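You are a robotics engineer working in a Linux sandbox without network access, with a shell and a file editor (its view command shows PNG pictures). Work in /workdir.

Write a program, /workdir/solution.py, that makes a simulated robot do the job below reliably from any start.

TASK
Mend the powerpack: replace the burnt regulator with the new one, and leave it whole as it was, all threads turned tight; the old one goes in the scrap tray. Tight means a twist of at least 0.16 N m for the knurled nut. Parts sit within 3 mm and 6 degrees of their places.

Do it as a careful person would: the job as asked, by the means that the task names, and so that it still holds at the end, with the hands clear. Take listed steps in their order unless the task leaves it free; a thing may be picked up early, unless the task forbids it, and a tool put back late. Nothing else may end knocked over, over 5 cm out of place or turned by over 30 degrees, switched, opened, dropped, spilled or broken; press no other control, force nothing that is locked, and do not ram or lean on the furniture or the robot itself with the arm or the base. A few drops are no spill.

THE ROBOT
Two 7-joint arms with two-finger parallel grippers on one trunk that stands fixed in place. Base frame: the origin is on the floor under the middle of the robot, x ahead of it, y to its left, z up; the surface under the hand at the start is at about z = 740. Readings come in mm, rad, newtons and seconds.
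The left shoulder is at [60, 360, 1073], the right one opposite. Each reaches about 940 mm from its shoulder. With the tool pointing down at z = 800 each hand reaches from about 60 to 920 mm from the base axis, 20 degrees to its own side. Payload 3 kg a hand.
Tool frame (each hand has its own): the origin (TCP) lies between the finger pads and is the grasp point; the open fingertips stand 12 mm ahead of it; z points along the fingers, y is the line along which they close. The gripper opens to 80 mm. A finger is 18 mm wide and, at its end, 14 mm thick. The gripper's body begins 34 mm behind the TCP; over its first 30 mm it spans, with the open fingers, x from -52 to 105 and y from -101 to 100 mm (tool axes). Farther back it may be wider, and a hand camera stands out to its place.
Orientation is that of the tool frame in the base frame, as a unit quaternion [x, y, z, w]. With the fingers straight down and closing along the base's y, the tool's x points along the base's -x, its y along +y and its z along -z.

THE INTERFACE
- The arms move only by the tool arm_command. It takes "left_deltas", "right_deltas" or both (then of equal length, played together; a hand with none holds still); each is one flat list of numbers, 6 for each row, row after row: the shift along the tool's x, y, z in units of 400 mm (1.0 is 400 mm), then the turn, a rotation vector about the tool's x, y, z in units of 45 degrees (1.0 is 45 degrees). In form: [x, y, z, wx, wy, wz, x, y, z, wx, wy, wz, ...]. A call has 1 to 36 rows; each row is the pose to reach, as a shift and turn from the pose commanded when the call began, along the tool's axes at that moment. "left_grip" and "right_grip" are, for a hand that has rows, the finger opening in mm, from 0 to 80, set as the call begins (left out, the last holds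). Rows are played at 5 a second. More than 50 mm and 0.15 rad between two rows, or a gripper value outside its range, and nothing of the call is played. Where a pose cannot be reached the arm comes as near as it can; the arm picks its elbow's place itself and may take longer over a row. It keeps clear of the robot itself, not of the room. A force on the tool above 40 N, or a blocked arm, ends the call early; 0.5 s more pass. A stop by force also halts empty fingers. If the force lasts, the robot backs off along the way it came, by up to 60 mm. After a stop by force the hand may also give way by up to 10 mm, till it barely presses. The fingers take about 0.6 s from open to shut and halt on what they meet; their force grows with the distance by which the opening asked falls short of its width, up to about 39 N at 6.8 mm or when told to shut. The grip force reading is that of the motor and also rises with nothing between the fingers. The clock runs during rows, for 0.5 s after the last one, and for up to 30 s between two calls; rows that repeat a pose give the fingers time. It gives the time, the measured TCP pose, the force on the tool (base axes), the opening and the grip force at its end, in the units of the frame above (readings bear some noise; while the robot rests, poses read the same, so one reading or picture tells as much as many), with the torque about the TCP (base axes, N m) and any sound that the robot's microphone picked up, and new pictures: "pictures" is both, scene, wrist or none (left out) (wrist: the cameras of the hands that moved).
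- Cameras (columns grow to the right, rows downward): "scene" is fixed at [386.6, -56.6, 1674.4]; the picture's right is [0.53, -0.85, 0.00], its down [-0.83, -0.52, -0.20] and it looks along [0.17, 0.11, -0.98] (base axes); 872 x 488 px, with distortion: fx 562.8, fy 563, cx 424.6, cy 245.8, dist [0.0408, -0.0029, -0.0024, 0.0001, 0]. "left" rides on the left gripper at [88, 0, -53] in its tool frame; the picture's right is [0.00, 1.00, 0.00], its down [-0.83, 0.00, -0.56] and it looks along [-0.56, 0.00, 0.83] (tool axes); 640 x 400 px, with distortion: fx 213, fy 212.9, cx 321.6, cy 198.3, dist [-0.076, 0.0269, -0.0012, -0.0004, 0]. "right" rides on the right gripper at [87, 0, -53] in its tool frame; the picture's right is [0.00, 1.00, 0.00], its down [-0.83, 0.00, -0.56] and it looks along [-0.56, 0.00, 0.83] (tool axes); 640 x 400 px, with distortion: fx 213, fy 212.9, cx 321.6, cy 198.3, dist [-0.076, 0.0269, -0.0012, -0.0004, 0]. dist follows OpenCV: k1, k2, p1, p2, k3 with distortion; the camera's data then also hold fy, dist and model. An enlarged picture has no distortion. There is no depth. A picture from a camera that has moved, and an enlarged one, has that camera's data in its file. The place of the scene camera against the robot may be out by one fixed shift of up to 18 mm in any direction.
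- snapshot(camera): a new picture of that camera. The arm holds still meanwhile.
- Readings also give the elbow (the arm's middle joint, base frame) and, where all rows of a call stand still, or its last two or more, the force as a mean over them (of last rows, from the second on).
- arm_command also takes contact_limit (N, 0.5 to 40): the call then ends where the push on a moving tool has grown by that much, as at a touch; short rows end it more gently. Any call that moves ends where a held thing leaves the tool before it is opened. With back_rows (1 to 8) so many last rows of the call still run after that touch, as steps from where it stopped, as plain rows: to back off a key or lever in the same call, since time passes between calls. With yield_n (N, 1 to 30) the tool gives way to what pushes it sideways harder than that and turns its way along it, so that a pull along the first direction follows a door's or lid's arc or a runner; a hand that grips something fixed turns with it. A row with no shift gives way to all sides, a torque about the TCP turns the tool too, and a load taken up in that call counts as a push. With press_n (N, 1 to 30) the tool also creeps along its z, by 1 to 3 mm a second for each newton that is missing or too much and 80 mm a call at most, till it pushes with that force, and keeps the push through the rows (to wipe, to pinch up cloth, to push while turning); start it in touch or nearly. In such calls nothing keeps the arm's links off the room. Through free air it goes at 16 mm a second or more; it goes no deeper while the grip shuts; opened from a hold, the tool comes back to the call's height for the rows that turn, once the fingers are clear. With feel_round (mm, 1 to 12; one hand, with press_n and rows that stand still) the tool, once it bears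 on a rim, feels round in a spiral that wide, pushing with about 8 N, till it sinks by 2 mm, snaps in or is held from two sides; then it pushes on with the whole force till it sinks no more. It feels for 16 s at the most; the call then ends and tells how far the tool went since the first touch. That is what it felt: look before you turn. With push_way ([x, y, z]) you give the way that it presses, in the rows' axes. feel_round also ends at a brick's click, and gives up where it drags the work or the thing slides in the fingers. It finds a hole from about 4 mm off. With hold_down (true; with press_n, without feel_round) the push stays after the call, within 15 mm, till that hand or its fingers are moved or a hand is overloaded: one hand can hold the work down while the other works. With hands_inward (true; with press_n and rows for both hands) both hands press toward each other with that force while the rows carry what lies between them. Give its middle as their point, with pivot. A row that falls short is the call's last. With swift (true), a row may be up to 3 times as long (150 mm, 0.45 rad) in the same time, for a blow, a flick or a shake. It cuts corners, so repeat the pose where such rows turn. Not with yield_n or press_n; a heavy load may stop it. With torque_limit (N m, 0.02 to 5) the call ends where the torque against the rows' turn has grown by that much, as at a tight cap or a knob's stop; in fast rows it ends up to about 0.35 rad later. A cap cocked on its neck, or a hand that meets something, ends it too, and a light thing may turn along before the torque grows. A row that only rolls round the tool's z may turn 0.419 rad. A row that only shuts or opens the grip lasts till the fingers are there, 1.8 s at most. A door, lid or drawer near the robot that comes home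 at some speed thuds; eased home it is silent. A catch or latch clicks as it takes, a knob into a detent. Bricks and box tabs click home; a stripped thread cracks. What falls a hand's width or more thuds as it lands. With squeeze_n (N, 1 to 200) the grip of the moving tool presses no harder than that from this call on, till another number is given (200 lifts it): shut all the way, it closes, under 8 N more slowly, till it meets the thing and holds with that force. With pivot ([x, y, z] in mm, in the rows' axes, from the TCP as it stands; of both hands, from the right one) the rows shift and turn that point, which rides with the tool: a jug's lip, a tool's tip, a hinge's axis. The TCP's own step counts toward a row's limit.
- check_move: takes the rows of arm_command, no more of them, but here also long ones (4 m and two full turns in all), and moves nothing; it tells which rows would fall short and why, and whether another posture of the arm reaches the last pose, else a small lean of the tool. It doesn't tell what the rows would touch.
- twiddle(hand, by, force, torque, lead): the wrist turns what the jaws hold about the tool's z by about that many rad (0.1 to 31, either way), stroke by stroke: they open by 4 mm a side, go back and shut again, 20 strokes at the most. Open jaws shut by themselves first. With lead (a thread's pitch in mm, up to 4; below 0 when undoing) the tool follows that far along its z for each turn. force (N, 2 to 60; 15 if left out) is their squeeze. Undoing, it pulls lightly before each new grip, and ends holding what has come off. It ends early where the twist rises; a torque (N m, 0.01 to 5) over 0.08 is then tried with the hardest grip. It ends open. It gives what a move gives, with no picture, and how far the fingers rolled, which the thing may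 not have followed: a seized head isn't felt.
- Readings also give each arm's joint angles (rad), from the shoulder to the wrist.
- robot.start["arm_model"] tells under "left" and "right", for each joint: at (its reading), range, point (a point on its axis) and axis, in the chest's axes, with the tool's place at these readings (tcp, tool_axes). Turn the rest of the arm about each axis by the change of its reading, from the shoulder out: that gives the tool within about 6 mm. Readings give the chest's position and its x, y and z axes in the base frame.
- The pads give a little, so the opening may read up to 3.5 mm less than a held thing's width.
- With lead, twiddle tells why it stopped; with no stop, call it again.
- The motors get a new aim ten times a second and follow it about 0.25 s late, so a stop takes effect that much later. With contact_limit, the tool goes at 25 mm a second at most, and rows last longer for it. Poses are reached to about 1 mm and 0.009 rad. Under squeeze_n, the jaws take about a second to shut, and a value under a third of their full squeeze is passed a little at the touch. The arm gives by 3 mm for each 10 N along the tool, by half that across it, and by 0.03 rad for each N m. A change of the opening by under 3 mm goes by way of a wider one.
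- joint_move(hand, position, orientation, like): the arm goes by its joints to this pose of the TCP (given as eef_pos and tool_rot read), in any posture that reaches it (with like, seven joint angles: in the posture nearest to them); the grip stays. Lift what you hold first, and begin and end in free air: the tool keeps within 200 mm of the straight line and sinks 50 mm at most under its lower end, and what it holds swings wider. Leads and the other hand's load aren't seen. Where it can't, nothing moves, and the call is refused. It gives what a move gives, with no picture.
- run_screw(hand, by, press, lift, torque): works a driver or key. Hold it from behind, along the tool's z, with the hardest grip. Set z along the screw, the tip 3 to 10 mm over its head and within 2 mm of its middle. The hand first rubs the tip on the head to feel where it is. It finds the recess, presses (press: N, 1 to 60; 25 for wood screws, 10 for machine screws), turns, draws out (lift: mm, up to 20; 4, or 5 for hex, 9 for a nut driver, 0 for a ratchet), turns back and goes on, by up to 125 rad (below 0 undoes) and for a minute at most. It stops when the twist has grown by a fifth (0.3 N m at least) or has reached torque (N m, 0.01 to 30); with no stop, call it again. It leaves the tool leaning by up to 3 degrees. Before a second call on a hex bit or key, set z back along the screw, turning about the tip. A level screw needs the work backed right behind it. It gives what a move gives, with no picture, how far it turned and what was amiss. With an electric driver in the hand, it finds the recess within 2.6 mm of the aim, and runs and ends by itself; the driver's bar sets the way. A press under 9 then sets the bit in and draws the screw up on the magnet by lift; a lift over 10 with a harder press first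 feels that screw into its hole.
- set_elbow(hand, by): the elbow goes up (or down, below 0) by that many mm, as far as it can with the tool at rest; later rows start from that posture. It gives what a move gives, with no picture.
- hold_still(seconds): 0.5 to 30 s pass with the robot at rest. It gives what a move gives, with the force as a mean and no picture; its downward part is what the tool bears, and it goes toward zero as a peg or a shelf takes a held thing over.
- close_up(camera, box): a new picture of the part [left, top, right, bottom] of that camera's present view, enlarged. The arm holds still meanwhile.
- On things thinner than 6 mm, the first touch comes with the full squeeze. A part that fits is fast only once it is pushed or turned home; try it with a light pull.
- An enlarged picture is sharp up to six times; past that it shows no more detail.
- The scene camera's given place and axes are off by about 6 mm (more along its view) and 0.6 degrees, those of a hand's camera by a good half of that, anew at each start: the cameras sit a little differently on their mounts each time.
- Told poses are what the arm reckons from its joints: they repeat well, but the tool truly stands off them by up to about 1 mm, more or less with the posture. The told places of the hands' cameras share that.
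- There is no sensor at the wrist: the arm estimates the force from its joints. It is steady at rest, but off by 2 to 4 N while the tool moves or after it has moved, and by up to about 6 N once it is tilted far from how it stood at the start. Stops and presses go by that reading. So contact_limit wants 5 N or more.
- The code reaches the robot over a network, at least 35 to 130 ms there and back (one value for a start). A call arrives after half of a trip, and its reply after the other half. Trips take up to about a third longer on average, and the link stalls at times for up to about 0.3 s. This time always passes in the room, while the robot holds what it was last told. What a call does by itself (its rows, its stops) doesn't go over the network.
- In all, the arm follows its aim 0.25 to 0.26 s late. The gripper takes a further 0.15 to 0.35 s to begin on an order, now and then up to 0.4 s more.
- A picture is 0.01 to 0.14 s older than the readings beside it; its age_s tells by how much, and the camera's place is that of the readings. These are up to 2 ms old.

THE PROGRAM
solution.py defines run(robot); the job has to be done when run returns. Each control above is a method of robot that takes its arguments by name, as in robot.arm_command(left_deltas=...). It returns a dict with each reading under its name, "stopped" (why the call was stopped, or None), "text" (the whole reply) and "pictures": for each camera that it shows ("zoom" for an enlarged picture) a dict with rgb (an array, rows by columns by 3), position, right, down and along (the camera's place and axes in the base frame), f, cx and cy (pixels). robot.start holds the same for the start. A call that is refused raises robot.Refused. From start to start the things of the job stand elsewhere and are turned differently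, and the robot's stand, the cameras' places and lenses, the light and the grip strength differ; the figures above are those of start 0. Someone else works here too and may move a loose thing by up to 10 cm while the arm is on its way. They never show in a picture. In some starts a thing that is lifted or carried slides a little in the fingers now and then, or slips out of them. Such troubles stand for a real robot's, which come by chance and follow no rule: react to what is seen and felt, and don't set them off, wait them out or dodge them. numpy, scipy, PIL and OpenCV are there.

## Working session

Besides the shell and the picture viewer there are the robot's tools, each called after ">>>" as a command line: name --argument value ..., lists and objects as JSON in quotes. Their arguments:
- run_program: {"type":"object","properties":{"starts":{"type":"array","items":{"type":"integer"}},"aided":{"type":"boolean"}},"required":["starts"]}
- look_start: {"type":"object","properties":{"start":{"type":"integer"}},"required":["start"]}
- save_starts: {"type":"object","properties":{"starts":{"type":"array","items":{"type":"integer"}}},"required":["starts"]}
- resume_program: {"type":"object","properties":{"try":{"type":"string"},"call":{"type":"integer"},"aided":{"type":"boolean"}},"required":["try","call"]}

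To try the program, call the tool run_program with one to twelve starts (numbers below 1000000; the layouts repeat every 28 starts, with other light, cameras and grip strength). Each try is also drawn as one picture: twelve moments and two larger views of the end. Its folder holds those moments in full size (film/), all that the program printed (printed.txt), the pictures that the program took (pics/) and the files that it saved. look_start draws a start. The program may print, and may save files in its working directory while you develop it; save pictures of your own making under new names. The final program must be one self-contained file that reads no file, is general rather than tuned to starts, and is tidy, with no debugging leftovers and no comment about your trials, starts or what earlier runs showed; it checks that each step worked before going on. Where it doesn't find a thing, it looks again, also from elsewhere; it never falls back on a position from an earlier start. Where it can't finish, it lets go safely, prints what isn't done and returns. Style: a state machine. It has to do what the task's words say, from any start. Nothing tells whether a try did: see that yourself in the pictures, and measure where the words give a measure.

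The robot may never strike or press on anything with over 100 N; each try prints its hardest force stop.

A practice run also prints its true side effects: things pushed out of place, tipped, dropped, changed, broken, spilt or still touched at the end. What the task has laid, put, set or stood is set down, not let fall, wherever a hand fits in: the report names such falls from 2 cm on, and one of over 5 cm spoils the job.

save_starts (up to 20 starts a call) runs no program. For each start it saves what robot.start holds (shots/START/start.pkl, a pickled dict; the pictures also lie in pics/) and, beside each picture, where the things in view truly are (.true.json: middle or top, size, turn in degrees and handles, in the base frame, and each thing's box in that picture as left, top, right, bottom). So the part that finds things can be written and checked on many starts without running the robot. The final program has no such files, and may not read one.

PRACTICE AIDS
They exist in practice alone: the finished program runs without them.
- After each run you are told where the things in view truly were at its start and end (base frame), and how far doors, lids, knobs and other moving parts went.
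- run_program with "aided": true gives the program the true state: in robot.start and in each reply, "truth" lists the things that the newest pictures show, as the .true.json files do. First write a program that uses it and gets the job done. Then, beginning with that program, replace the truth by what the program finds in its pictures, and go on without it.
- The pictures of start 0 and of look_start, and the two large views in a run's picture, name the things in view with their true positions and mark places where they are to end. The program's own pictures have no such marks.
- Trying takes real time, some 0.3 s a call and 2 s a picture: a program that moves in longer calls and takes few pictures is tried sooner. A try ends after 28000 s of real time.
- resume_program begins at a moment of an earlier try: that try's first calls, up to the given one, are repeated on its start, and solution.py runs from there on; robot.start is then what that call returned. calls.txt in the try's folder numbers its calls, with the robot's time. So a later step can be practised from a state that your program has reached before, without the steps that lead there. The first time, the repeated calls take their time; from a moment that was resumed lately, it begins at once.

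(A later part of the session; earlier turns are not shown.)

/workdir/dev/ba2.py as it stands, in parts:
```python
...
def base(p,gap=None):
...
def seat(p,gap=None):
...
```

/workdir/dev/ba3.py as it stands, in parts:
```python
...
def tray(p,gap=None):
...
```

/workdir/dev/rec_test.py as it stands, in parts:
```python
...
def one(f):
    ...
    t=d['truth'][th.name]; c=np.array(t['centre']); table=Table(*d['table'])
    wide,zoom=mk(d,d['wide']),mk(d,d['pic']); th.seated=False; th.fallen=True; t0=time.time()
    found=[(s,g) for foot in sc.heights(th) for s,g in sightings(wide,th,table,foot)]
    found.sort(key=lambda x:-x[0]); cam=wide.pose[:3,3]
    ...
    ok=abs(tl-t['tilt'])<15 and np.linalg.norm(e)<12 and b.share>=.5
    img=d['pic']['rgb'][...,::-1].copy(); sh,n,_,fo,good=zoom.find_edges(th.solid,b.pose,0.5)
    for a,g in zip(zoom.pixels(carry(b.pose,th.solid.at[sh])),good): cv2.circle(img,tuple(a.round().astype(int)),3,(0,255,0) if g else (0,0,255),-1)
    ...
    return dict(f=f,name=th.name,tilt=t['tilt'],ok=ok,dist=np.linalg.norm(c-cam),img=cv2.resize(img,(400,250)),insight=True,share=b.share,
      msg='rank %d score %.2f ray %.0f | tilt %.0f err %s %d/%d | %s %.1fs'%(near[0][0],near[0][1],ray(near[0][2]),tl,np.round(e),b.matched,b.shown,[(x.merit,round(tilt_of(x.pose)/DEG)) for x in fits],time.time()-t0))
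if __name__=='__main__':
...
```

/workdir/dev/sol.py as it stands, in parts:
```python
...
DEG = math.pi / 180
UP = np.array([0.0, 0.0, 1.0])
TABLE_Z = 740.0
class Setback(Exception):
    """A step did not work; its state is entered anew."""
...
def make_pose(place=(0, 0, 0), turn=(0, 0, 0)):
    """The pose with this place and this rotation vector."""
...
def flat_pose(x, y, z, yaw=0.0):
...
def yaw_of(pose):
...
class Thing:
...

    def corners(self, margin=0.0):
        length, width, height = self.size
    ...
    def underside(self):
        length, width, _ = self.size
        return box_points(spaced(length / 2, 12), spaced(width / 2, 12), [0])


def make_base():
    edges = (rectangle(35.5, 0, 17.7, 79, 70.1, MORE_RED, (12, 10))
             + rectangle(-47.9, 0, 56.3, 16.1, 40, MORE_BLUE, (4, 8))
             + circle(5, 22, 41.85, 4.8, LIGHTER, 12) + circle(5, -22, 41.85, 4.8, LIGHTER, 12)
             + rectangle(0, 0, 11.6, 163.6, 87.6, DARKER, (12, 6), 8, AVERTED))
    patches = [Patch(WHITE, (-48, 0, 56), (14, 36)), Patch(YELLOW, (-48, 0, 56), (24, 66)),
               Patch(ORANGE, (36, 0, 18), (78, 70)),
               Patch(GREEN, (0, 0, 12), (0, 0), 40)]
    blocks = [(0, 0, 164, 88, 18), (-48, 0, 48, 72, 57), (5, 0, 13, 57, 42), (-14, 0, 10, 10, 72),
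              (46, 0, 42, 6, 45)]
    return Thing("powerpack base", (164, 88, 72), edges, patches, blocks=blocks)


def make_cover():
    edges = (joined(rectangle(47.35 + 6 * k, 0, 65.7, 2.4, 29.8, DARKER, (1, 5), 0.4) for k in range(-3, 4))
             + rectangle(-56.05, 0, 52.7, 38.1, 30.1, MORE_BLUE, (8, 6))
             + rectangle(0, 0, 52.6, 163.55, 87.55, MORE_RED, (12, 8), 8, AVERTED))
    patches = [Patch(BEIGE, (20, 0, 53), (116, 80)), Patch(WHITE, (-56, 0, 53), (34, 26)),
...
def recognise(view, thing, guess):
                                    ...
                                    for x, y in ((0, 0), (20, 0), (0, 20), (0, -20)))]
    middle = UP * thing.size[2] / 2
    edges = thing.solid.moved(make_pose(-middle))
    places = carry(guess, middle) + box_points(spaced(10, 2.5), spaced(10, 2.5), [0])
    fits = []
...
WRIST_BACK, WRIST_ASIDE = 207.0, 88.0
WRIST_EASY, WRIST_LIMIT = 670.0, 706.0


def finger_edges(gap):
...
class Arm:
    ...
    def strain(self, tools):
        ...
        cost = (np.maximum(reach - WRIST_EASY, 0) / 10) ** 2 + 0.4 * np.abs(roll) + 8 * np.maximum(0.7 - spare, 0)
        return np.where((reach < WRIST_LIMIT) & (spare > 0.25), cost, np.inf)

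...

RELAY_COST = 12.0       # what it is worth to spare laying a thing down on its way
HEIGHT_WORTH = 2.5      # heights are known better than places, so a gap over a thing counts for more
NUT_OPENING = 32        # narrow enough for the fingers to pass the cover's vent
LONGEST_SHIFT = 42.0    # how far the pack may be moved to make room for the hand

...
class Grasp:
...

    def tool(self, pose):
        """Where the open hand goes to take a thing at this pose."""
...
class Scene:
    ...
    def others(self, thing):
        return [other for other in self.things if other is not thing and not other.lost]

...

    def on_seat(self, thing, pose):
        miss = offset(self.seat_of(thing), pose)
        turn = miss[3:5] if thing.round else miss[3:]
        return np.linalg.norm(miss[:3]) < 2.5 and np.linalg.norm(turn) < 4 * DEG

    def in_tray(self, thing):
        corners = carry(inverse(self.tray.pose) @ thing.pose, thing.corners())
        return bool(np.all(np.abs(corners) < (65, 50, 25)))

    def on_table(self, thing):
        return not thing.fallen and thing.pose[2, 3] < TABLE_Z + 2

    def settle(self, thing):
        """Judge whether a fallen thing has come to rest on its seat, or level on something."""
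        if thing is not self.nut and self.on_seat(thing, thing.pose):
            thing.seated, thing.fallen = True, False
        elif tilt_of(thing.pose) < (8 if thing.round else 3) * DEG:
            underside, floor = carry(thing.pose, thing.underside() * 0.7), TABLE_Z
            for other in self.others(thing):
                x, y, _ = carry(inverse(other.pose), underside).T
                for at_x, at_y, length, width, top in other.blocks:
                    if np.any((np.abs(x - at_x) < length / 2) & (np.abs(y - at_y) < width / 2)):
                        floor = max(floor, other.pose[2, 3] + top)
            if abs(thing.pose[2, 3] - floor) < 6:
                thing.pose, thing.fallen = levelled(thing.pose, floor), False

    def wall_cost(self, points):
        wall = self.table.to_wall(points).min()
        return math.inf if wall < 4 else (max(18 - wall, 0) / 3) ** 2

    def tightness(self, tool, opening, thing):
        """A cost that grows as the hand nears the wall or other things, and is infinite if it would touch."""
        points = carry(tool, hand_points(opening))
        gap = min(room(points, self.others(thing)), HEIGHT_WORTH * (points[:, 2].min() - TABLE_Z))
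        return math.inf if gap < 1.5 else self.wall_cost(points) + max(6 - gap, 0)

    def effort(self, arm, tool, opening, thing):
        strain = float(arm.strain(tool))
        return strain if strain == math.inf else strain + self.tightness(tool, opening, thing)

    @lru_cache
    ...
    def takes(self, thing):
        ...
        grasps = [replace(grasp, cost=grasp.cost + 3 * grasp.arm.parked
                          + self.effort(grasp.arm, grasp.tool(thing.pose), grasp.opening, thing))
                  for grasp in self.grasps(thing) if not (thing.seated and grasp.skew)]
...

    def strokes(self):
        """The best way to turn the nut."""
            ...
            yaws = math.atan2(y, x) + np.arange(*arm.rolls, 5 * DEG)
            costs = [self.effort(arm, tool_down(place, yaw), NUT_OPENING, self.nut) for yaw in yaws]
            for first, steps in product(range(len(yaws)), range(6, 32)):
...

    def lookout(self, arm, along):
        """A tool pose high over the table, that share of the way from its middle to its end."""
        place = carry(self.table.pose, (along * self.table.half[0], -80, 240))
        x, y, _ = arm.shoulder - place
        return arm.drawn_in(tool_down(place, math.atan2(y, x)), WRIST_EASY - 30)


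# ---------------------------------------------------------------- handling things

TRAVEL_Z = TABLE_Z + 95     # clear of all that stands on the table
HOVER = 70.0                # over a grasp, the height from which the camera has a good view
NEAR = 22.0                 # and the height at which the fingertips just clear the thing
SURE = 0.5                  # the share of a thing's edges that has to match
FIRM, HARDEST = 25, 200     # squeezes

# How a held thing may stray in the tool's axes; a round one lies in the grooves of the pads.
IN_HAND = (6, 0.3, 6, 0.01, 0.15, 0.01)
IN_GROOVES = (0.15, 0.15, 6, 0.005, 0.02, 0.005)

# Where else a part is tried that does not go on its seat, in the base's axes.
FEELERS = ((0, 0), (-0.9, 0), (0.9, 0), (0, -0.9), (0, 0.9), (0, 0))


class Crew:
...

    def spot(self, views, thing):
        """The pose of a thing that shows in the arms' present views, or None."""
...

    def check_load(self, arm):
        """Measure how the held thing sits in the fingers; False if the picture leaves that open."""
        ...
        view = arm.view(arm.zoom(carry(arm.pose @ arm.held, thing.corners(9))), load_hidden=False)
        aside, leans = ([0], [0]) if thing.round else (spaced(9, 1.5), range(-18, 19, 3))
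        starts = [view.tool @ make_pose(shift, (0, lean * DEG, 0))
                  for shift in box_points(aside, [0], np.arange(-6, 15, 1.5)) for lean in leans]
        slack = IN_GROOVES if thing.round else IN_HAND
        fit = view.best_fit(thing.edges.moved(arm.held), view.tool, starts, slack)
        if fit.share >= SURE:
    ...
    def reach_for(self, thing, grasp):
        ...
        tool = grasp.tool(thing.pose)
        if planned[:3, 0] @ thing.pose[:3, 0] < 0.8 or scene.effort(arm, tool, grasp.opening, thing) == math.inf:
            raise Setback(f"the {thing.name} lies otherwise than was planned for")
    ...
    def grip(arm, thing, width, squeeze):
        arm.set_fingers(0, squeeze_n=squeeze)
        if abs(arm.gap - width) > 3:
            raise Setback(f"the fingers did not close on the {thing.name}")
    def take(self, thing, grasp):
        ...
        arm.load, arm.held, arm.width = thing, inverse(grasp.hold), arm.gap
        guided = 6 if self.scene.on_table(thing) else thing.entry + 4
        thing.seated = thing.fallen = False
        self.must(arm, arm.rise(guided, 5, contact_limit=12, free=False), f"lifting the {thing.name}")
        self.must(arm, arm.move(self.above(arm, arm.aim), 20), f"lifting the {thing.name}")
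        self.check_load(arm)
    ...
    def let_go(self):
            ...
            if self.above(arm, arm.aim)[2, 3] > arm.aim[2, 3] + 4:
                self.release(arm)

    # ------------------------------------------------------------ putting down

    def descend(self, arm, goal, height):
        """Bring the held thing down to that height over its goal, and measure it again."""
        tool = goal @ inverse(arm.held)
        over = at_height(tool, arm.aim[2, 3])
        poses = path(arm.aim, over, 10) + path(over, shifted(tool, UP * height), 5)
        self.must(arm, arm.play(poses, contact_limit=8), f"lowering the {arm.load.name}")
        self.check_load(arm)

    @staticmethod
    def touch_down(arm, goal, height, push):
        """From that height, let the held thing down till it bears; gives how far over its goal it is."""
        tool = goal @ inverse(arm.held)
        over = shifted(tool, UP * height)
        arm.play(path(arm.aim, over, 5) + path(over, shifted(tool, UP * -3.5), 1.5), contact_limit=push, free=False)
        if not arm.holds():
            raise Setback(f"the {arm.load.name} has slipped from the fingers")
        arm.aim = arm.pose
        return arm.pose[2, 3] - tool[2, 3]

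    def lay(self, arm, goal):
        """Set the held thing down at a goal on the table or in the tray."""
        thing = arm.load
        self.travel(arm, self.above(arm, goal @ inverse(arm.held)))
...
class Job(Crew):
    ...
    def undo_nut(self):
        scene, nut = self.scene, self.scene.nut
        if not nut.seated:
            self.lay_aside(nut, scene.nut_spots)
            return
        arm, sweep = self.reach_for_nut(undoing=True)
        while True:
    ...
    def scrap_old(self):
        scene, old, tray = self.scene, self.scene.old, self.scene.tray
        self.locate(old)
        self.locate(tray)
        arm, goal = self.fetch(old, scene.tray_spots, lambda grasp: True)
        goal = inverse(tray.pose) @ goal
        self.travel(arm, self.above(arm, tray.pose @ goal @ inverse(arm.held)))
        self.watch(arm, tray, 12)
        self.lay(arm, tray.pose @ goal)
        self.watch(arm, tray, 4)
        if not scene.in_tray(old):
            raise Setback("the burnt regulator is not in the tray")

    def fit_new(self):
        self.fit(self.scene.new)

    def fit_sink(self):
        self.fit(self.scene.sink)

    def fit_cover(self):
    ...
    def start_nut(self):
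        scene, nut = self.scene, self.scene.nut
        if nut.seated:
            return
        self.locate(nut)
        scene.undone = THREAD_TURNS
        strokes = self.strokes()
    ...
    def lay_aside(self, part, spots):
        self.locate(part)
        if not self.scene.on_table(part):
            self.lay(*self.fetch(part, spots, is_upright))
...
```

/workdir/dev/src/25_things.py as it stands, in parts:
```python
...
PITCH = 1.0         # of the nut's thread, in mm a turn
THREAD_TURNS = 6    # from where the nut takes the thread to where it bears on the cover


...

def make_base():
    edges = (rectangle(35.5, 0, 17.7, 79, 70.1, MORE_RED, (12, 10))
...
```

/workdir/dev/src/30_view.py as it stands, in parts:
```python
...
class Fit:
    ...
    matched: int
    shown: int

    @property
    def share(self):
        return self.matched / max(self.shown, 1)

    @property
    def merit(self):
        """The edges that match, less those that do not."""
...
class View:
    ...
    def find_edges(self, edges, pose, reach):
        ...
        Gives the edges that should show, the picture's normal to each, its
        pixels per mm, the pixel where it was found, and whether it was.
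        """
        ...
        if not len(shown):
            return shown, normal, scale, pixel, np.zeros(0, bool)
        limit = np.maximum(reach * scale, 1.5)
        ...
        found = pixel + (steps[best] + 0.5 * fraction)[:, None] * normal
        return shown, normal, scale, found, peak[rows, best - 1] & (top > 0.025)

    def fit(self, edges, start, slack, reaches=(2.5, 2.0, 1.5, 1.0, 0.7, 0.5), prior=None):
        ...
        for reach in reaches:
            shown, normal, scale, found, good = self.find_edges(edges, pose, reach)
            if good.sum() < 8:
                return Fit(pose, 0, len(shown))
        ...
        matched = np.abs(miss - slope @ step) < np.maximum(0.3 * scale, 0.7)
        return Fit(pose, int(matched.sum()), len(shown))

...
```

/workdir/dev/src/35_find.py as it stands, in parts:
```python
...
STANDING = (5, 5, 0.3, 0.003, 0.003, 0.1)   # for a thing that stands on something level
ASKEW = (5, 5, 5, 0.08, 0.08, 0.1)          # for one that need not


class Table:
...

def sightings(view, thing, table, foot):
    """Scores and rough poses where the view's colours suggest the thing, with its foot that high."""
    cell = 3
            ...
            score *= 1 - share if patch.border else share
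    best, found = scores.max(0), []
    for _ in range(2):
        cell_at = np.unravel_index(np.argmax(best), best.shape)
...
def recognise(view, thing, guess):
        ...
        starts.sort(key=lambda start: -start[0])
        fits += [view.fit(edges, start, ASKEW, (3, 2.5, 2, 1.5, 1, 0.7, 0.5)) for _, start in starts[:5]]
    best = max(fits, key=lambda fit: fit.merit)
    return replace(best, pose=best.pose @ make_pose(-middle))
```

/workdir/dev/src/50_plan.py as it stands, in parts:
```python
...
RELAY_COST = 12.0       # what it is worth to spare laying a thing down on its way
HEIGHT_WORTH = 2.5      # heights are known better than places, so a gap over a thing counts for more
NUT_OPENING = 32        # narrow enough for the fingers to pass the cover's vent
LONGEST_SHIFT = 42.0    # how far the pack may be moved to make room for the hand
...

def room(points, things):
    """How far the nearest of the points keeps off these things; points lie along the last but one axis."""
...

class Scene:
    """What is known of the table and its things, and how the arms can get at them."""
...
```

View /workdir/view/m.png

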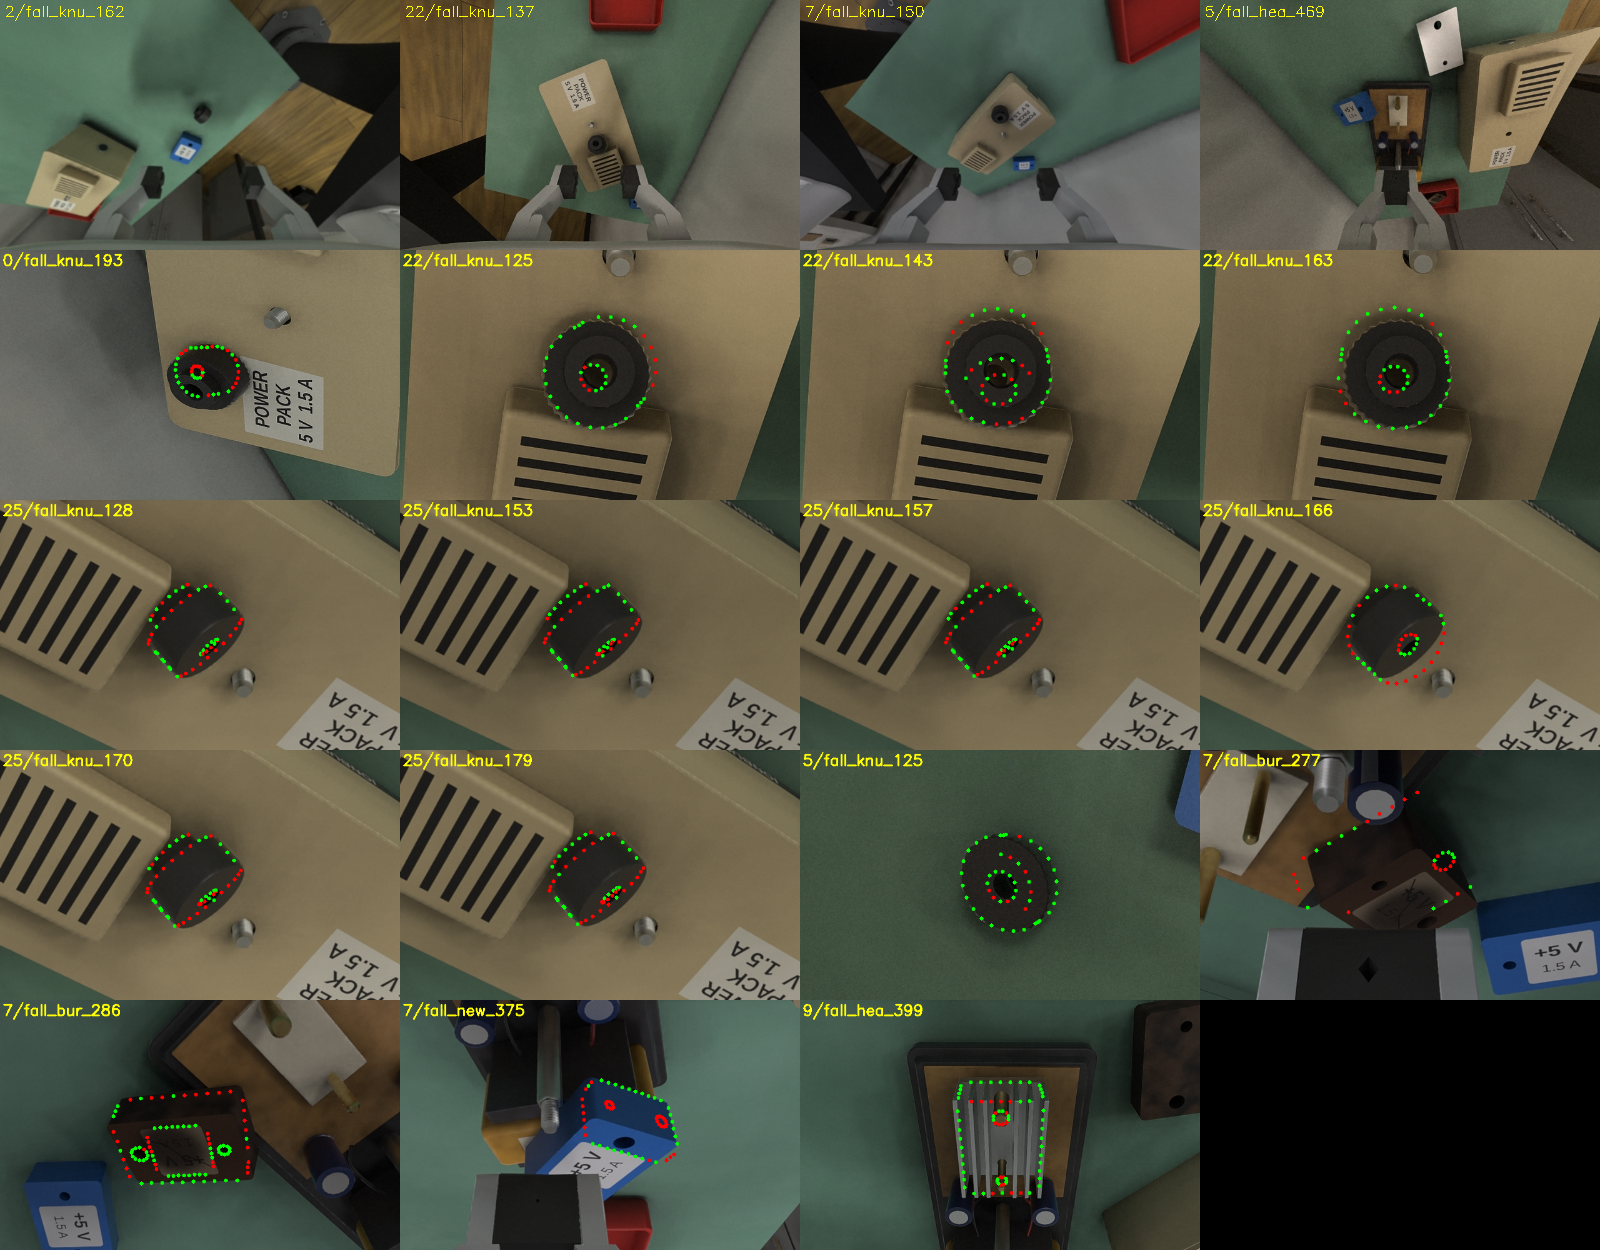

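```bash
cd /workdir && python3 - <<'E'
import sys; sys.path.insert(0,'dev')
from sub import *
sub('30_view.py','''
    @property
    def merit(self):
        """The edges that match, less those that do not."""
        return 2 * self.matched - self.shown
''','')
sub('30_view.py','''    shown: int
''','''    shown: int
    merit: float = -math.inf    # the edges that match, as far as they are plain, less those that do not
''')
sub('30_view.py','pixels per mm, the pixel where it was found, and whether it was.','pixels per mm, the pixel where it was found, and its strength there.')
sub('30_view.py','return shown, normal, scale, pixel, np.zeros(0, bool)','return shown, normal, scale, pixel, np.zeros(0)')
sub('30_view.py','peak[rows, best - 1] & (top > 0.025)','peak[rows, best - 1] * top')
sub('30_view.py','''            shown, normal, scale, found, good = self.find_edges(edges, pose, reach)
''','''            shown, normal, scale, found, strength = self.find_edges(edges, pose, reach)
            good = strength > 0.025
''')
sub('30_view.py','''        return Fit(pose, int(matched.sum()), len(shown))''','''        plain = np.minimum(strength[good][matched] / 0.08, 1).sum()
        return Fit(pose, int(matched.sum()), len(shown), plain - 0.4 * len(shown))''')
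sub('35_find.py','''        fits += [view.fit(edges, start, ASKEW, (3, 2.5, 2, 1.5, 1, 0.7, 0.5)) for _, start in starts[:5]]
''','''        for _, start in starts[:5]:
            fit = view.fit(edges, start, TUMBLED, (3.5, 3, 2.5, 2, 1.5))
            fits.append(view.fit(edges, fit.pose, TUMBLED))
''')
sub('35_find.py','''# for one that need not
''','''# for one that need not
TUMBLED = (8, 8, 8, 0.2, 0.2, 0.2)          # and for one that may lie any way up
''')
sub('35_find.py','''def sightings(view, thing, table, foot):
    """Scores and rough poses where the view's colours suggest the thing, with its foot that high."""''','''def sightings(view, thing, table, foot, others):
    """Scores and rough poses where the view's colours suggest the thing, with its foot that high."""''')
sub('35_find.py','''    best, found = scores.max(0), []
''','''    best, found = scores.max(0) * (table.to_rim(grid) > 0), []
    if foot and not thing.seated:
        best *= room(grid[..., None, :], others) < 20
''')
p='/workdir/dev/src/50_plan.py'; s=open(p).read()
a=s.index('def room('); b=s.index('class Scene:')
helpers=s[a:b]; s=s[:a]+s[b:]
line='HEIGHT_WORTH = 2.5      # heights are known better than places, so a gap over a thing counts for more\n'
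open(p,'w').write(s.replace(line,''))
sub('25_things.py','def make_base():',helpers+'def make_base():')
sub('25_things.py','''bears on the cover
''','''bears on the cover
'''+line.replace('2.5      #','2.5  #'))
E
python3 dev/build.py
python3 - <<'E'
p='/workdir/dev/rec_test.py'; s=open(p).read()
s=s.replace("th.seated=False; th.fallen=True;","""[setattr(x,'pose',d['poses'][x.name][0]) or setattr(x,'lost',d['poses'][x.name][2]) for x in sc.things]; th.seated=False; th.fallen=True;""").replace("table,foot)]","table,foot,sc.others(th))]")
s=s.replace("sh,n,_,fo,good=zoom.find_edges(th.solid,b.pose,0.5)","sh,n,_,fo,good=zoom.find_edges(th.solid,b.pose,0.5); good=good>.025").replace("(x.merit,","(round(x.merit),")
open(p,'w').write(s)
E
time OMP_NUM_THREADS=1 python3 dev/rec_test.py knu
```

```text
knurled nut upright close 25 / 25 share [0.75 0.78 0.82]
knurled nut upright far 22 / 22 share [0.77 0.77 0.82]
knurled nut toppled close 39 / 42 share [0.63 0.72 0.78]
knurled nut toppled far 15 / 16 share [0.69 0.76 0.86]
22/fall_knu_122 144 d287 rank 0 score 0.95 ray 2 | tilt 147 err [-4. 11. 12.] 37/49 | [(2, 30), (7, 152), (16, 147)] 2.0s
22/fall_knu_125 144 d173 rank 1 score 0.97 ray 2 | tilt 20 err [ 1. -1. -4.] 28/40 | [(-5, 29), (9, 19), (10, 20)] 2.0s
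22/fall_knu_143 144 d172 rank 1 score 0.98 ray 2 | tilt 12 err [-0.  0. -3.] 26/36 | [(9, 12), (-1, 53), (7, 21), (-1, 127)] 2.6s
22/fall_knu_163 144 d173 rank 1 score 1.00 ray 1 | tilt 168 err [1. 5. 2.] 30/41 | [(-3, 29), (8, 168), (7, 168)] 1.9s
real	1m38.248s
user	3m6.970s
sys	0m0.502s
```

```bash
cd /workdir && python3 - <<'E'
import sys; sys.path.insert(0,'dev')
from sub import *
sub('25_things.py','''    def corners(self, margin=0.0):''','''    @property
    def middle(self):
        return UP * self.size[2] / 2

    def corners(self, margin=0.0):''')
sub('25_things.py','''        return box_points(spaced(length / 2, 12), spaced(width / 2, 12), [0])
''','''        return box_points(spaced(length / 2, 12), spaced(width / 2, 12), [0])

    def as_it_lies(self):
        """A toppled part as a level thing of its own, and the way in which its top points there."""
        quarter = math.pi / 2
        hinge = math.atan2(-self.pose[2, 0], self.pose[2, 1])
        hinge = hinge if self.round else round(hinge / quarter) * quarter
        tip = math.atan2(*(self.pose @ flat_pose(0, 0, 0, hinge))[2, 1:3])
        if abs(tip - round(tip / quarter) * quarter) < 12 * DEG:
            tip = round(tip / quarter) * quarter
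        own = make_pose(turn=(tip, 0, 0)) @ flat_pose(0, 0, 0, -hinge)
        points = carry(own, self.solid.at)
        length, width, height = np.ptp(points, axis=0)
        own = shifted(own, -points.min(0) - (length / 2, width / 2, 0))
        pose = self.pose @ inverse(own)
        handle = 0, self.handle[1] + (height - self.size[2]) / 2, length, width
        return Thing(self.name, (length, width, height), self.solid.moved(own), [], handle=handle,
                     entry=self.entry, round=self.round and abs(tip) == math.pi,
                     pose=levelled(pose, pose[2, 3]), fallen=True), own[:3, 2]
''')
sub('35_find.py','''    middle = UP * thing.size[2] / 2
    edges = thing.solid.moved(make_pose(-middle))
    places = carry(guess, middle)''','''    edges = thing.solid.moved(make_pose(-thing.middle))
    places = carry(guess, thing.middle)''')
sub('35_find.py','make_pose(-middle))','make_pose(-thing.middle))')
sub('40_arm.py','''        return np.where((reach < WRIST_LIMIT) & (spare > 0.25), cost, np.inf)''','''        x, y, _ = np.moveaxis(tools[..., :3, 3] - self.shoulder, -1, 0)
        across = np.arctan2(-np.sign(self.shoulder[1]) * y, x)
        return np.where((reach < WRIST_LIMIT) & (spare > 0.25) & (across < MOST_ACROSS), cost, np.inf)''')
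sub('40_arm.py','''670.0, 706.0
''','''670.0, 706.0
MOST_ACROSS = 51 * DEG      # how far an arm reaches across the trunk
''')
sub('50_plan.py','''RELAY_COST = 12.0       # what it is worth to spare laying a thing down on its way
''','''RELAY_COST = 12.0       # what it is worth to spare laying a thing down on its way
BRUSH_COST = 100.0      # and to spare a grasp in which a finger may brush something
TOPPLED = 30 * DEG      # a part that leans more has to be set upright first
''')
sub('50_plan.py','if other is not thing and not other.lost]','if other.name != thing.name and not other.lost]')
between('50_plan.py','    def in_tray(','    def on_table','''    def in_tray(self, thing):
        corners = carry(inverse(self.tray.pose) @ thing.pose, thing.corners())
        return bool(np.all(np.abs(corners[:, :2]) < (66, 51)) and corners[:, 2].min() < 14)

''')
between('50_plan.py','    def settle(','    def wall_cost','''    def settle(self, thing):
        """Judge whether a fallen thing has come to rest on its seat, or level on something."""
        if thing is self.nut and apart(thing.pose, self.seat_of(thing)) < 8:
            raised = thing.pose[2, 3] - TABLE_Z - thing.seat[2]
            self.undone = float(np.clip(raised / PITCH, 0, THREAD_TURNS))
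            thing.seated, thing.fallen = True, False
        elif thing.seat and self.on_seat(thing, thing.pose):
            thing.seated, thing.fallen = True, False
        elif tilt_of(thing.pose) < (8 if thing.round else 3) * DEG:
            underside, floor = carry(thing.pose, thing.underside() * 0.7), TABLE_Z
            for other in self.others(thing):
                x, y, _ = carry(inverse(other.pose), underside).T
                for at_x, at_y, length, width, top in other.blocks:
                    if np.any((np.abs(x - at_x) < length / 2) & (np.abs(y - at_y) < width / 2)):
                        floor = max(floor, other.pose[2, 3] + top)
            if abs(thing.pose[2, 3] - floor) < 6:
                yaw = yaw_of(self.base.pose if thing.round else thing.pose)
                thing.pose, thing.fallen = flat_pose(*thing.pose[:2, 3], floor, yaw), False

''')
sub('50_plan.py','''    def on_seat(self, thing, pose):
        miss = offset(self.seat_of(thing), pose)
        turn = miss[3:5] if thing.round else miss[3:]
        return np.linalg.norm(miss[:3]) < 2.5 and np.linalg.norm(turn) < 4 * DEG
''','''    def on_seat(self, thing):
        miss = offset(self.seat_of(thing), thing.pose)
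        return np.linalg.norm(miss[:3]) < 2.5 and np.linalg.norm(miss[3:]) < 4 * DEG
''')
sub('50_plan.py','self.on_seat(thing, thing.pose)','self.on_seat(thing)')
sub('50_plan.py','''        return math.inf if gap < 1.5 else self.wall_cost(points) + max(6 - gap, 0)

    def effort(self, arm, tool, opening, thing):
        strain = float(arm.strain(tool))
        return strain if strain == math.inf else strain + self.tightness(tool, opening, thing)
''','''        return math.inf if gap < 0 else self.wall_cost(points) + max(6 - gap, 0) + BRUSH_COST * (gap < 1.5)

    def effort(self, arm, tool, openings, thing):
        """The cost of a tool pose for the arm, and for the hand at the worst of these openings."""
        strain = float(arm.strain(tool))
        if strain == math.inf:
            return strain
        return strain + max(self.tightness(tool, opening, thing) for opening in openings)
''')
sub('50_plan.py','''    def tool(self, pose):''','''    @property
    def openings(self):
        """The fingers need room both where they come down and where they shut."""
        return self.opening, round(self.width)

    def tool(self, pose):''')
sub('50_plan.py','grasp.tool(thing.pose), grasp.opening, thing))','grasp.tool(thing.pose), grasp.openings, thing))')
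sub('50_plan.py','tool_down(place, yaw), NUT_OPENING, self.nut)','tool_down(place, yaw), [NUT_OPENING], self.nut)')
sub('50_plan.py','''    def strokes(self):''','''    def tipping(self, thing, top):
        """How to turn a toppled part, whose top points that way, furthest towards upright."""
        ways = []
        for grasp, angle in product(self.takes(thing), range(-80, 81, 5)):
            turn = make_pose(turn=grasp.hold[:3, 1] * angle * DEG)
            turn = shifted(turn, UP * (1 - carry(turn, thing.edges.at)[:, 2].min()))
            if not grasp.skew and carry(turn @ grasp.hold, hand_points(grasp.opening))[:, 2].min() > 1:
                # It tips over most easily about its longest side.
                left = math.acos(np.clip(turn[2, :3] @ top, -1, 1))
                ways.append((replace(grasp, cost=grasp.cost + 2 * left / DEG - grasp.width), turn))
        (spots, costs), best = self.table_spots(thing), Plan()
        for grasp, turn in sorted(ways, key=lambda way: way[0].cost):
            if grasp.cost + costs.min(initial=np.inf) < best.cost:
                best = min(best, self.cheapest(thing, [grasp], spots @ turn, costs), key=lambda plan: plan.cost)
        if best.grasp is None:
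            raise Setback(f"no hand can turn the {thing.name} over where it lies")
        return best

    def strokes(self):''')
between('50_plan.py','    def lookout(',None,'''    def lookout(self, arm, along):
        """A tool pose high over the table, that share of the way from its middle to its end."""
        place = carry(self.table.pose, (along * self.table.half[0], -80, 240))
        x, y, _ = arm.shoulder - place
        return arm.drawn_in(tool_down(place, math.atan2(y, x)), WRIST_EASY - 30)

    def vantage(self, thing):
        """An arm and its tool pose for a close and clear view of the thing."""
        middle = carry(thing.pose, thing.middle)

        def cost(view):
            arm, tool = view
            sight = np.linspace(middle, (tool @ arm.mount)[:3, 3], 12)[1:]
            return (arm.strain(tool) + 3 * arm.parked + self.wall_cost(carry(tool, hand_points(WIDEST)))
                    + max(15 - room(sight, self.others(thing)), 0) + math.dist(tool[:2, 3], middle[:2]) / 5)

        views = [(arm, arm.drawn_in(tool_down(middle + UP * 95, turn * DEG), WRIST_EASY))
                 for arm in self.arms for turn in range(0, 360, 20)]
        view = min(views, key=cost)
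        if cost(view) == math.inf:
            raise Setback(f"the {thing.name} lies out of reach")
        return view
''')
sub('50_plan.py','''NUT_OPENING = 32 ''','''WIDEST = 80             # opening of the fingers
NUT_OPENING = 32 ''')
between('60_crew.py','    def spot(','    def check_load','''    def examine(self, arm, thing, pose):
        """The fit of a fallen part near this pose, whichever way up it lies, or None."""
        picture = arm.zoom(carry(pose, thing.corners(14)))
        fit = picture and recognise(arm.view(picture), thing, pose)
        return fit if fit and fit.share >= SURER and fit.matched >= 16 else None

    def spot(self, views, thing):
        """The pose of a thing that shows in the arms' present views, or None."""
        scene = self.scene
        found = [(score, guess, arm) for arm, view in views.items() for foot in scene.heights(thing)
                 for score, guess in sightings(view, thing, scene.table, foot, scene.others(thing))]
        found = sorted(found, key=lambda sighting: -sighting[0])[:5]
        if thing.fallen and thing.solid:
            fits = list(filter(None, (self.examine(arm, thing, guess) for _, guess, arm in found)))
            return max(fits, key=lambda fit: fit.merit).pose if fits else None
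        for _, guess, arm in found:
            if thing.twofold and thing.pose is not None and guess[:3, 0] @ thing.pose[:3, 0] < 0:
                guess = spun(guess, math.pi)
            pose = self.glance(arm, thing, guess, 8)
            if pose is not None:
                return pose
        return None

    def find(self, thing, views=None):
        """Seek a thing from where the hands are, and then from one lookout after another."""
        thing.lost = True
        lookouts = [(arm, tool) for arm in sorted(self.arms, key=lambda arm: arm.parked)
                    for tool in (self.scene.lookout(arm, along) for along in (0, 0.55, -0.55))
                    if arm.strain(tool) < math.inf]
        pose = self.spot(views or {arm: arm.snapshot() for arm in self.arms if not arm.parked}, thing)
        while pose is None:
            if not lookouts:
                thing.fallen = bool(thing.seat) and not thing.seated
                raise Setback(f"the {thing.name} is nowhere to be seen")
            arm, tool = lookouts.pop(0)
            self.travel(arm, tool)
            pose = self.spot({arm: arm.snapshot()}, thing)
        self.scene.note(thing, pose)

    def locate(self, thing):
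        """Find a thing that was lost, and see from close by how a fallen one lies."""
        if thing.lost:
            self.find(thing)
        if thing.fallen:
            arm, tool = self.scene.vantage(thing)
            self.travel(arm, tool, WIDEST)
            fit = thing.solid and self.examine(arm, thing, thing.pose)
            if fit:
                thing.pose = fit.pose
            if tilt_of(thing.pose) < TOPPLED:
                self.watch(arm, thing, 3 if fit else 8)
                self.scene.settle(thing)

    def review(self):
        """See anew where the loose things lie."""
        for thing in self.scene.others(self.scene.base):
            if not thing.seated and not thing.fallen:
                self.find(thing)

    def watch(self, arm, thing, doubt):
        """Bring a thing's pose up to date; where it is gone, find it and begin the step anew."""
        pose = self.glance(arm, thing, thing.pose, doubt)
        if pose is None:
            if thing in self.scene.things:
                self.find(self.scene.anchor() if thing.seated else thing)
            raise Setback(f"the {thing.name} was not where it had been seen")
        self.scene.note(thing, pose)

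''')
sub('60_crew.py','''SURE = 0.5                  # the share of a thing's edges that has to match
''','''SURE = 0.5                  # the share of a thing's edges that has to match
SURER = 0.6                 # and of one that may lie any way up
''')
sub('60_crew.py','''        aside, leans = ([0], [0]) if thing.round else (spaced(9, 1.5), range(-18, 19, 3))''','''        grooved = thing is self.scene.nut
        aside, leans = ([0], [0]) if grooved else (spaced(9, 1.5), range(-18, 19, 3))''')
sub('60_crew.py','''        slack = IN_GROOVES if thing.round else IN_HAND
        fit = view.best_fit(thing.edges.moved(arm.held), view.tool, starts, slack)''','''        fit = view.best_fit(thing.edges.moved(arm.held), view.tool, starts, IN_GROOVES if grooved else IN_HAND)''')
sub('60_crew.py','a round one lies in the grooves','the nut lies in the grooves')
sub('60_crew.py','tool, grasp.opening, thing) == math.inf','tool, grasp.openings, thing) == math.inf')
sub('60_crew.py','if abs(arm.gap - width) > 3:','if not -3.5 < arm.gap - width < 2:')
sub('60_crew.py','''        guided = 6 if self.scene.on_table(thing) else thing.entry + 4
        thing.seated = thing.fallen = False
        self.must(arm, arm.rise(guided, 5, contact_limit=12, free=False), f"lifting the {thing.name}")
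''','''        down, guided = arm.aim, 6 if self.scene.on_table(thing) else thing.entry + 4
        if not arm.rise(guided, 5, contact_limit=12, free=False) and arm.holds():
            arm.load = None
            arm.move(down, 5, free=False)
            raise Setback(f"the {thing.name} does not come free")
        thing.seated = thing.fallen = False
''')
sub('60_crew.py','''    def lay(self, arm, goal):
        """Set the held thing down at a goal on the table or in the tray."""''','''    def set_down(self, arm, goal):
        """Bring the held thing to a goal on the table or in the tray, and let go once it bears."""''')
sub('60_crew.py','''        self.release(arm)
        self.watch(arm, thing, 8)

''','''        self.release(arm)

    def lay(self, arm, goal):
        """Set the held thing down, and see that it stays there."""
        thing = arm.load
        self.set_down(arm, goal)
        self.watch(arm, thing, 8)

    def make_ready(self, thing):
        """Locate a part; a toppled one is tipped from face to face till it stands upright."""
        for _ in range(6):
            self.locate(thing)
            if tilt_of(thing.pose) < TOPPLED:
                return
            if not thing.solid:
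                break
            lying, top = thing.as_it_lies()
            self.scene.settle(lying)
            plan = self.scene.tipping(lying, top)
            thing.lost = True
            self.reach_for(lying, plan.grasp)
            self.take(lying, plan.grasp)
            self.set_down(plan.grasp.arm, plan.goal)
        raise Setback(f"the {thing.name} does not come upright")

''')
sub('70_job.py','''        if not nut.seated:
            self.lay_aside(nut, scene.nut_spots)
            return
''','''        self.make_ready(nut)
        if not nut.seated:
            self.lay_aside(nut, scene.nut_spots)
            return
''')
sub('70_job.py','''        self.locate(old)
        self.locate(tray)
        arm, goal = self.fetch(old, scene.tray_spots, lambda grasp: True)
        goal = inverse(tray.pose) @ goal
        self.travel(arm, self.above(arm, tray.pose @ goal @ inverse(arm.held)))
        self.watch(arm, tray, 12)
        self.lay(arm, tray.pose @ goal)
        self.watch(arm, tray, 4)
        if not scene.in_tray(old):
            raise Setback("the burnt regulator is not in the tray")
''','''        self.locate(tray)
        self.locate(old)
        # One that has slipped into the tray is set down anew only where that is easy.
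        easy = tilt_of(old.pose) < TOPPLED and any(grasp.cost < BRUSH_COST for grasp in scene.takes(old))
        if easy or not scene.in_tray(old):
            self.make_ready(old)
            arm, goal = self.fetch(old, scene.tray_spots, lambda grasp: True)
            goal = inverse(tray.pose) @ goal
            self.travel(arm, self.above(arm, tray.pose @ goal @ inverse(arm.held)))
            self.watch(arm, tray, 12)
            self.lay(arm, tray.pose @ goal)
            self.watch(arm, tray, 4)
        if not scene.in_tray(old):
            raise Setback("the burnt regulator is not in the tray")
        scene.things.remove(old)
''')
sub('70_job.py','''        if nut.seated:
            return
        self.locate(nut)
''','''        self.make_ready(nut)
        if nut.seated:
            # It has slipped on to its stud, and may sit cocked there.
            self.undo_nut()
''')
sub('70_job.py','''        self.locate(part)
        if not self.scene.on_table(part):''','''        self.make_ready(part)
        if not self.scene.on_table(part):''')
sub('70_job.py','''        self.locate(part)
        if part.seated:''','''        self.make_ready(part)
        if part.seated:''')
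E
python3 dev/build.py && python3 -m pyflakes dev/sol.py; sed -n 50,70p dev/plan_test.py; time OMP_NUM_THREADS=1 python3 dev/plan_test.py 2>&1 | cut -c1-260
```

```text
    for i in ([int(a) for a in sys.argv[1:]] or range(28)):
        sc=setup(i); o,ex=rehearse(sc,i); print(o,flush=True); ims.append(draw(sc,i,ex))
    while len(ims)%7: ims.append(ims[0]*0)
    cv2.imwrite('/workdir/view/m.png',np.vstack([np.hstack(ims[k:k+7]) for k in range(0,len(ims),7)]))
0 h20 nut r 80 | knur r-45p180:8 | cove r0p180:4 | heat l0p180:6 | burn l0p180:0 | new l180p180:1 | heat l0p180:0 | cove l0p180:0 | knur r-45p180:6 1s
1 h11 nut l 120 | knur l0p180:2 | cove l0p180:3 | heat l0p180:7 | burn l0p180:1 | new l0p180:1 | heat l0p180:0 | cove l0p180:0 | knur l0p180:0 1s
2 h9 nut r 155 | knur r0p180:3 | cove r0p180:3 | heat r0p180:7 | burn l0p180t24:9 | new l180p180:1 | heat r0p180:4 | cove r0p180:1 | knur r-15p180:0 1s
3 h9 nut r 155 | knur r0p180:2 | cove r0p180:3 | heat r0p180:4 | burn r0p180:0 | new r0p180:0 | heat r0p180:1 | cove r0p180:1 | knur r15p180:0 1s
4 shift 28 0(r0p180:0) inf>9 nut l 155 | knur l180p180:2 | cove l180p180:8 | heat l180p180:3 | burn l180p180:2 | new ~l0p180:14 l180p180:2 | heat l180p180:1 | cove l180p180:3 | knur l180p180:0 3s
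5 h9 nut r 155 | knur r0p180:2 | cove r0p180:8 | heat r0p180:2 | burn l0p180t24:11 | new r0p180:4 | heat r0p180:0 | cove r0p180:0 | knur r0p180:0 1s
6 h9 nut l 155 | knur l180p180:3 | cove l180p180:9 | heat r0p180:5 | burn l180p180t24:9 | new r0s15p170:24[w9] | heat r0p180:0 | cove r0p180:1 | knur l-165p180:3 1s
7 h9 nut l 155 | knur l180p180:3 | cove l180p180:8 | heat l180p180:5 | burn l180p180:1 | new ~l90p160:43[w11] l180p180:2 | heat l180p180:1 | cove l180p180:3 | knur l180p180:0 1s
8 shift 42 -15(l-90p180:1) inf>9 nut l 145 | knur l-90p180:4 | cove l0p180:4 | heat l0p180:6 | burn l0p180:1 | new l0p180:1 | heat l0p180:1 | cove l0p180:1 | knur l-75p180:0 3s
9 h9 nut r 155 | knur r0p180:2 | cove r0p180:6 | heat r0p180:4 | burn r0p180:0 | new r180p180:1 | heat r0p180:0 | cove r0p180:0 | knur r0p180:0 1s
10 h9 nut r 155 | knur r0p180:3 | cove r0p180:6 | heat l180p180:9 | burn l180p180t8:4 | new r0p180:4 | heat l180p180:5 | cove r0p180:4 | knur r0p180:0 1s
11 h9 nut l 155 | knur l180p180:3 | cove l0p180:4 | heat l180p180:4 | burn l180p180t24:6 | new ~l-90p170:33 l180p180:1 | heat l180p180:1 | cove l0p180:2 | knur l180p180:0 1s
12 h9 nut l 155 | knur l0p180:2 | cove l0p180:3 | heat l0p180:5 | burn l0p180t8:3 | new l0p170:10 | heat l0p180:1 | cove l0p180:1 | knur l15p180:0 1s
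13 h9 nut r 155 | knur r0p180:2 | cove l180p180:29 | heat l180p180:3 | burn l180p180:1 | new l180p180:1 | heat l180p180:0 | cove l180p180:3 | knur r0p180:3 1s
14 h9 nut r 155 | knur r0p180:2 | cove r0p180:11 | heat r0p180:7 | burn l180p180:4 | new r0p180:4 | heat r0p180:1 | cove r0p180:1 | knur r0p180:0 1s
15 h9 nut r 155 | knur r0p180:2 | cove r0p180:7 | heat r0p180:2 | burn l0p180t8:8 | new l0p180:3 | heat r0p180:3 | cove r0p180:1 | knur r-15p180:0 1s
16 shift 42 0(r-90p180:1) inf>9 nut r 155 | knur r-15p180:3 | cove r0p180:3 | heat r0p180:7 | burn l0p170:15[r695] | new r180p180:8 | heat r0p180:0 | cove r0p180:1 | knur r-15p180:0 3s
17 h9 nut r 155 | knur r0p180:2 | cove r0p180:10 | heat r0p180:3 | burn l0p180t8:6 | new ~l90p180:23 l0p180:1 | heat r0p180:3 | cove r0p180:0 | knur r0p180:0 1s
18 h17 nut r 105 | knur r-45p180:3 | cove r0p180:19[w13] | heat r0p180:6[w13] | burn r0p180:4[w13] | new r0s-15p180:21[w13] | heat r0p180:3[w13] | cove r0p180:7[w13] | knur r-45p180:0 1s
19 h9 nut l 155 | knur l180p180:3 | cove l180p180:5 | heat l180p180:6 | burn l180p180t8:3 | new ~r180p180:18 r0p180:1 | heat l180p180:4 | cove l180p180:3 | knur l-165p180:0 1s
20 shift 42 -15(r0p180:0) inf>10 nut l 155 | knur l180p180:2 | cove l180p180:7[w14] | heat l180p180:5[w15] | burn l180p180:2[w15] | new l180p180:13[w8] | heat l180p180:2[w15] | cove l180p180:4[w14] | knur l180p180:0 2s
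21 h9 nut r 155 | knur r0p180:2 | cove r0p180:11 | heat r0p180:2 | burn l180p180t8:6 | new l180p180:1 | heat l0p180:1 | cove r0p180:4 | knur r0p180:0 1s
22 h9 nut l 155 | knur l180p180:2 | cove l180p180:9 | heat l180p180:4 | burn l180p180:1 | new r0p180:4 | heat l180p180:3 | cove l180p180:3 | knur l180p180:0 1s
23 h9 nut l 155 | knur l0p180:3 | cove l0p180:3 | heat r0p180:5 | burn l0p180t8:6 | new ~r-90p180:31 r0p180:4[w13] | heat r0p180:0 | cove r0p180:1 | knur l45p180:3 1s
24 h20 nut l 100 | knur l-90p180:3 | cove l0p180:11[w10] | heat l0p180:11[w10] | burn l0p180:9[w10] | new l180p180:9[w10] | heat l-90p180:8 | cove l0p180:8[w10] | knur l-75p180:1 1s
25 h9 nut l 155 | knur l180p180:3 | cove l180p180:6 | heat l180p180:6 | burn l180p180:1 | new l180p180:1 | heat l180p180:1 | cove l180p180:3 | knur l180p180:0 1s
26 h9 nut r 155 | knur r0p180:2 | cove r0p180:12 | heat r0p180:4 | burn ~r0p180:37 l180p170t24:20[r691] | new r0p170:9 | heat r0p180:1 | cove r0p180:1 | knur r15p180:0 2s
27 shift 42 0(r-75p160:13) inf>9 nut r 155 | knur r0p180:2 | cove r0p180:3 | heat r0p180:5 | burn l0p170:14[r693] | new r0p180:3 | heat r0p180:1 | cove r0p180:1 | knur r0p180:0 2s
python3.13: No module named pyflakes

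real	0m41.049s
user	0m39.413s
sys	0m1.052s
```

```bash
cd /workdir && grep -h -B2 "SETBACK" runs/02[01]_*/log.txt | grep -E "STOP|SETBACK" | cut -c1-250 | head -40
```

```text
 211.7 #154   l 3 {} [675.3 -93.9 814.5] yaw 102 F [0.0 0.4 0.8] Tz 0.03 gap 0.0 24.2  STOP stopped in row 2 (left hand): the held thing left the tool; the commanded pose is now the  
 211.7 #154 !!!!! SETBACK the left arm stopped lifting the burnt regulator: stopped in row 2 (left hand): the held thing left the tool; the commanded pose is now the measured one
 209.9 #161 !!!!! SETBACK the left arm stopped on its way: out of reach
 210.8 #162 !!!!! SETBACK the left arm stopped on its way: out of reach
 211.6 #163 !!!!! SETBACK the left arm stopped on its way: out of reach
 212.6 #164 !!!!! SETBACK the left arm stopped on its way: out of reach
 213.7 #165 !!!!! SETBACK the left arm stopped on its way: out of reach
 224.3 #173   l 5 {} [779.7 55.1 854.6] yaw 35 F [-0.1 -1.7 -0.4] Tz 0.06 gap 7.0 0.1  STOP stopped in row 5 (left hand): the held thing left the tool; the commanded pose is now the  
 224.3 #173 !!!!! SETBACK the left arm stopped lifting the new regulator: stopped in row 5 (left hand): the held thing left the tool; the commanded pose is now the measured one
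 202.1 #147   l 6 {'contact_limit': 12} [667.1 -34.5 806.4] yaw -140 F [1.8 0.7 -1.4] Tz -0.11 gap 13.8 0.1  STOP stopped in row 6 (left hand): the held thing left the tool; the commanded pose is now the  
 202.1 #147 !!!!! SETBACK the left arm stopped lifting the burnt regulator: stopped in row 6 (left hand): the held thing left the tool; the commanded pose is now the measured one
 217.9 #164   l 3 {} [666.2 -34.3 852.9] yaw -140 F [-1.1 0.9 1.4] Tz -0.08 gap 0.0 27.6  STOP stopped in row 3 (left hand): the held thing left the tool; the commanded pose is now the  
 217.9 #164 !!!!! SETBACK the left arm stopped lifting the burnt regulator: stopped in row 3 (left hand): the held thing left the tool; the commanded pose is now the measured one
 230.1 #177   l 3 {} [665.8 -34.2 852.9] yaw -141 F [-0.4 -0.5 1.5] Tz 0.06 gap 13.4 0.2  STOP stopped in row 3 (left hand): the held thing left the tool; the commanded pose is now the  
 230.1 #177 !!!!! SETBACK the left arm stopped lifting the burnt regulator: stopped in row 3 (left hand): the held thing left the tool; the commanded pose is now the measured one
 243.9 #187 !!!!! SETBACK the heat sink lies otherwise than was planned for
 314.9 #243   r 10 {} [679.3 -27.4 885.4] yaw -91 F [-0.3 0.3 -0.2] Tz 0.11 gap 0.0 19.8  STOP stopped in row 10 (right hand): the held thing left the tool; the commanded pose is now th ['heard: thud']
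 314.9 #243 !!!!! SETBACK the right arm stopped on its way: stopped in row 10 (right hand): the held thing left the tool; the commanded pose is now the measured one
 341.0 #262 !!!!! SETBACK the knurled nut was not where it had been seen
 369.2 #287 !!!!! SETBACK the knurled nut does not go on its seat
 251.7 #171   l 5 {} [474.0 -25.7 852.9] yaw -41 F [-0.8 0.1 -0.7] Tz -0.09 gap 15.3 0.1  STOP stopped in row 5 (left hand): the held thing left the tool; the commanded pose is now the  
 251.7 #171 !!!!! SETBACK the left arm stopped lifting the new regulator: stopped in row 5 (left hand): the held thing left the tool; the commanded pose is now the measured one
 277.2 #186 !!!!! SETBACK the new regulator is nowhere to be seen
 298.6 #200 !!!!! SETBACK the new regulator is nowhere to be seen
 321.8 #214 !!!!! SETBACK the new regulator is nowhere to be seen
 342.3 #228 !!!!! SETBACK the new regulator is nowhere to be seen
 363.6 #242 !!!!! SETBACK the new regulator is nowhere to be seen
 385.2 #256 !!!!! SETBACK the new regulator is nowhere to be seen
 406.5 #270 !!!!! SETBACK the new regulator is nowhere to be seen
 426.6 #284 !!!!! SETBACK the new regulator is nowhere to be seen
 435.1 #289 !!!!! SETBACK the knurled nut was not where it had been seen
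 327.2 #258 !!!!! SETBACK the knurled nut does not sit well enough in the fingers
 258.9 #179   r 9 {} [639.5 -171.0 852.7] yaw -19 F [0.0 -1.1 0.9] Tz -0.09 gap 6.8 0.0  STOP stopped in row 9 (right hand): the held thing left the tool; the commanded pose is now the ['heard: thud']
 258.9 #179 !!!!! SETBACK the right arm stopped on its way: stopped in row 9 (right hand): the held thing left the tool; the commanded pose is now the measured one
 391.0 #280 !!!!! SETBACK the knurled nut does not sit well enough in the fingers
 420.4 #302 !!!!! SETBACK the knurled nut does not sit well enough in the fingers
 449.2 #324 !!!!! SETBACK the knurled nut does not sit well enough in the fingers
 453.3 #325   r 12 {} [731.4 -76.5 849.4] yaw -154 F [2.4 -0.7 -0.4] Tz -0.01 gap 11.5 0.1  STOP stopped in row 12 (right hand): the held thing left the tool; the commanded pose is now th ['heard: thud']
 453.3 #325 !!!!! SETBACK the right arm stopped on its way: stopped in row 12 (right hand): the held thing left the tool; the commanded pose is now the measured one
 470.4 #342 !!!!! SETBACK the knurled nut does not sit well enough in the fingers
```

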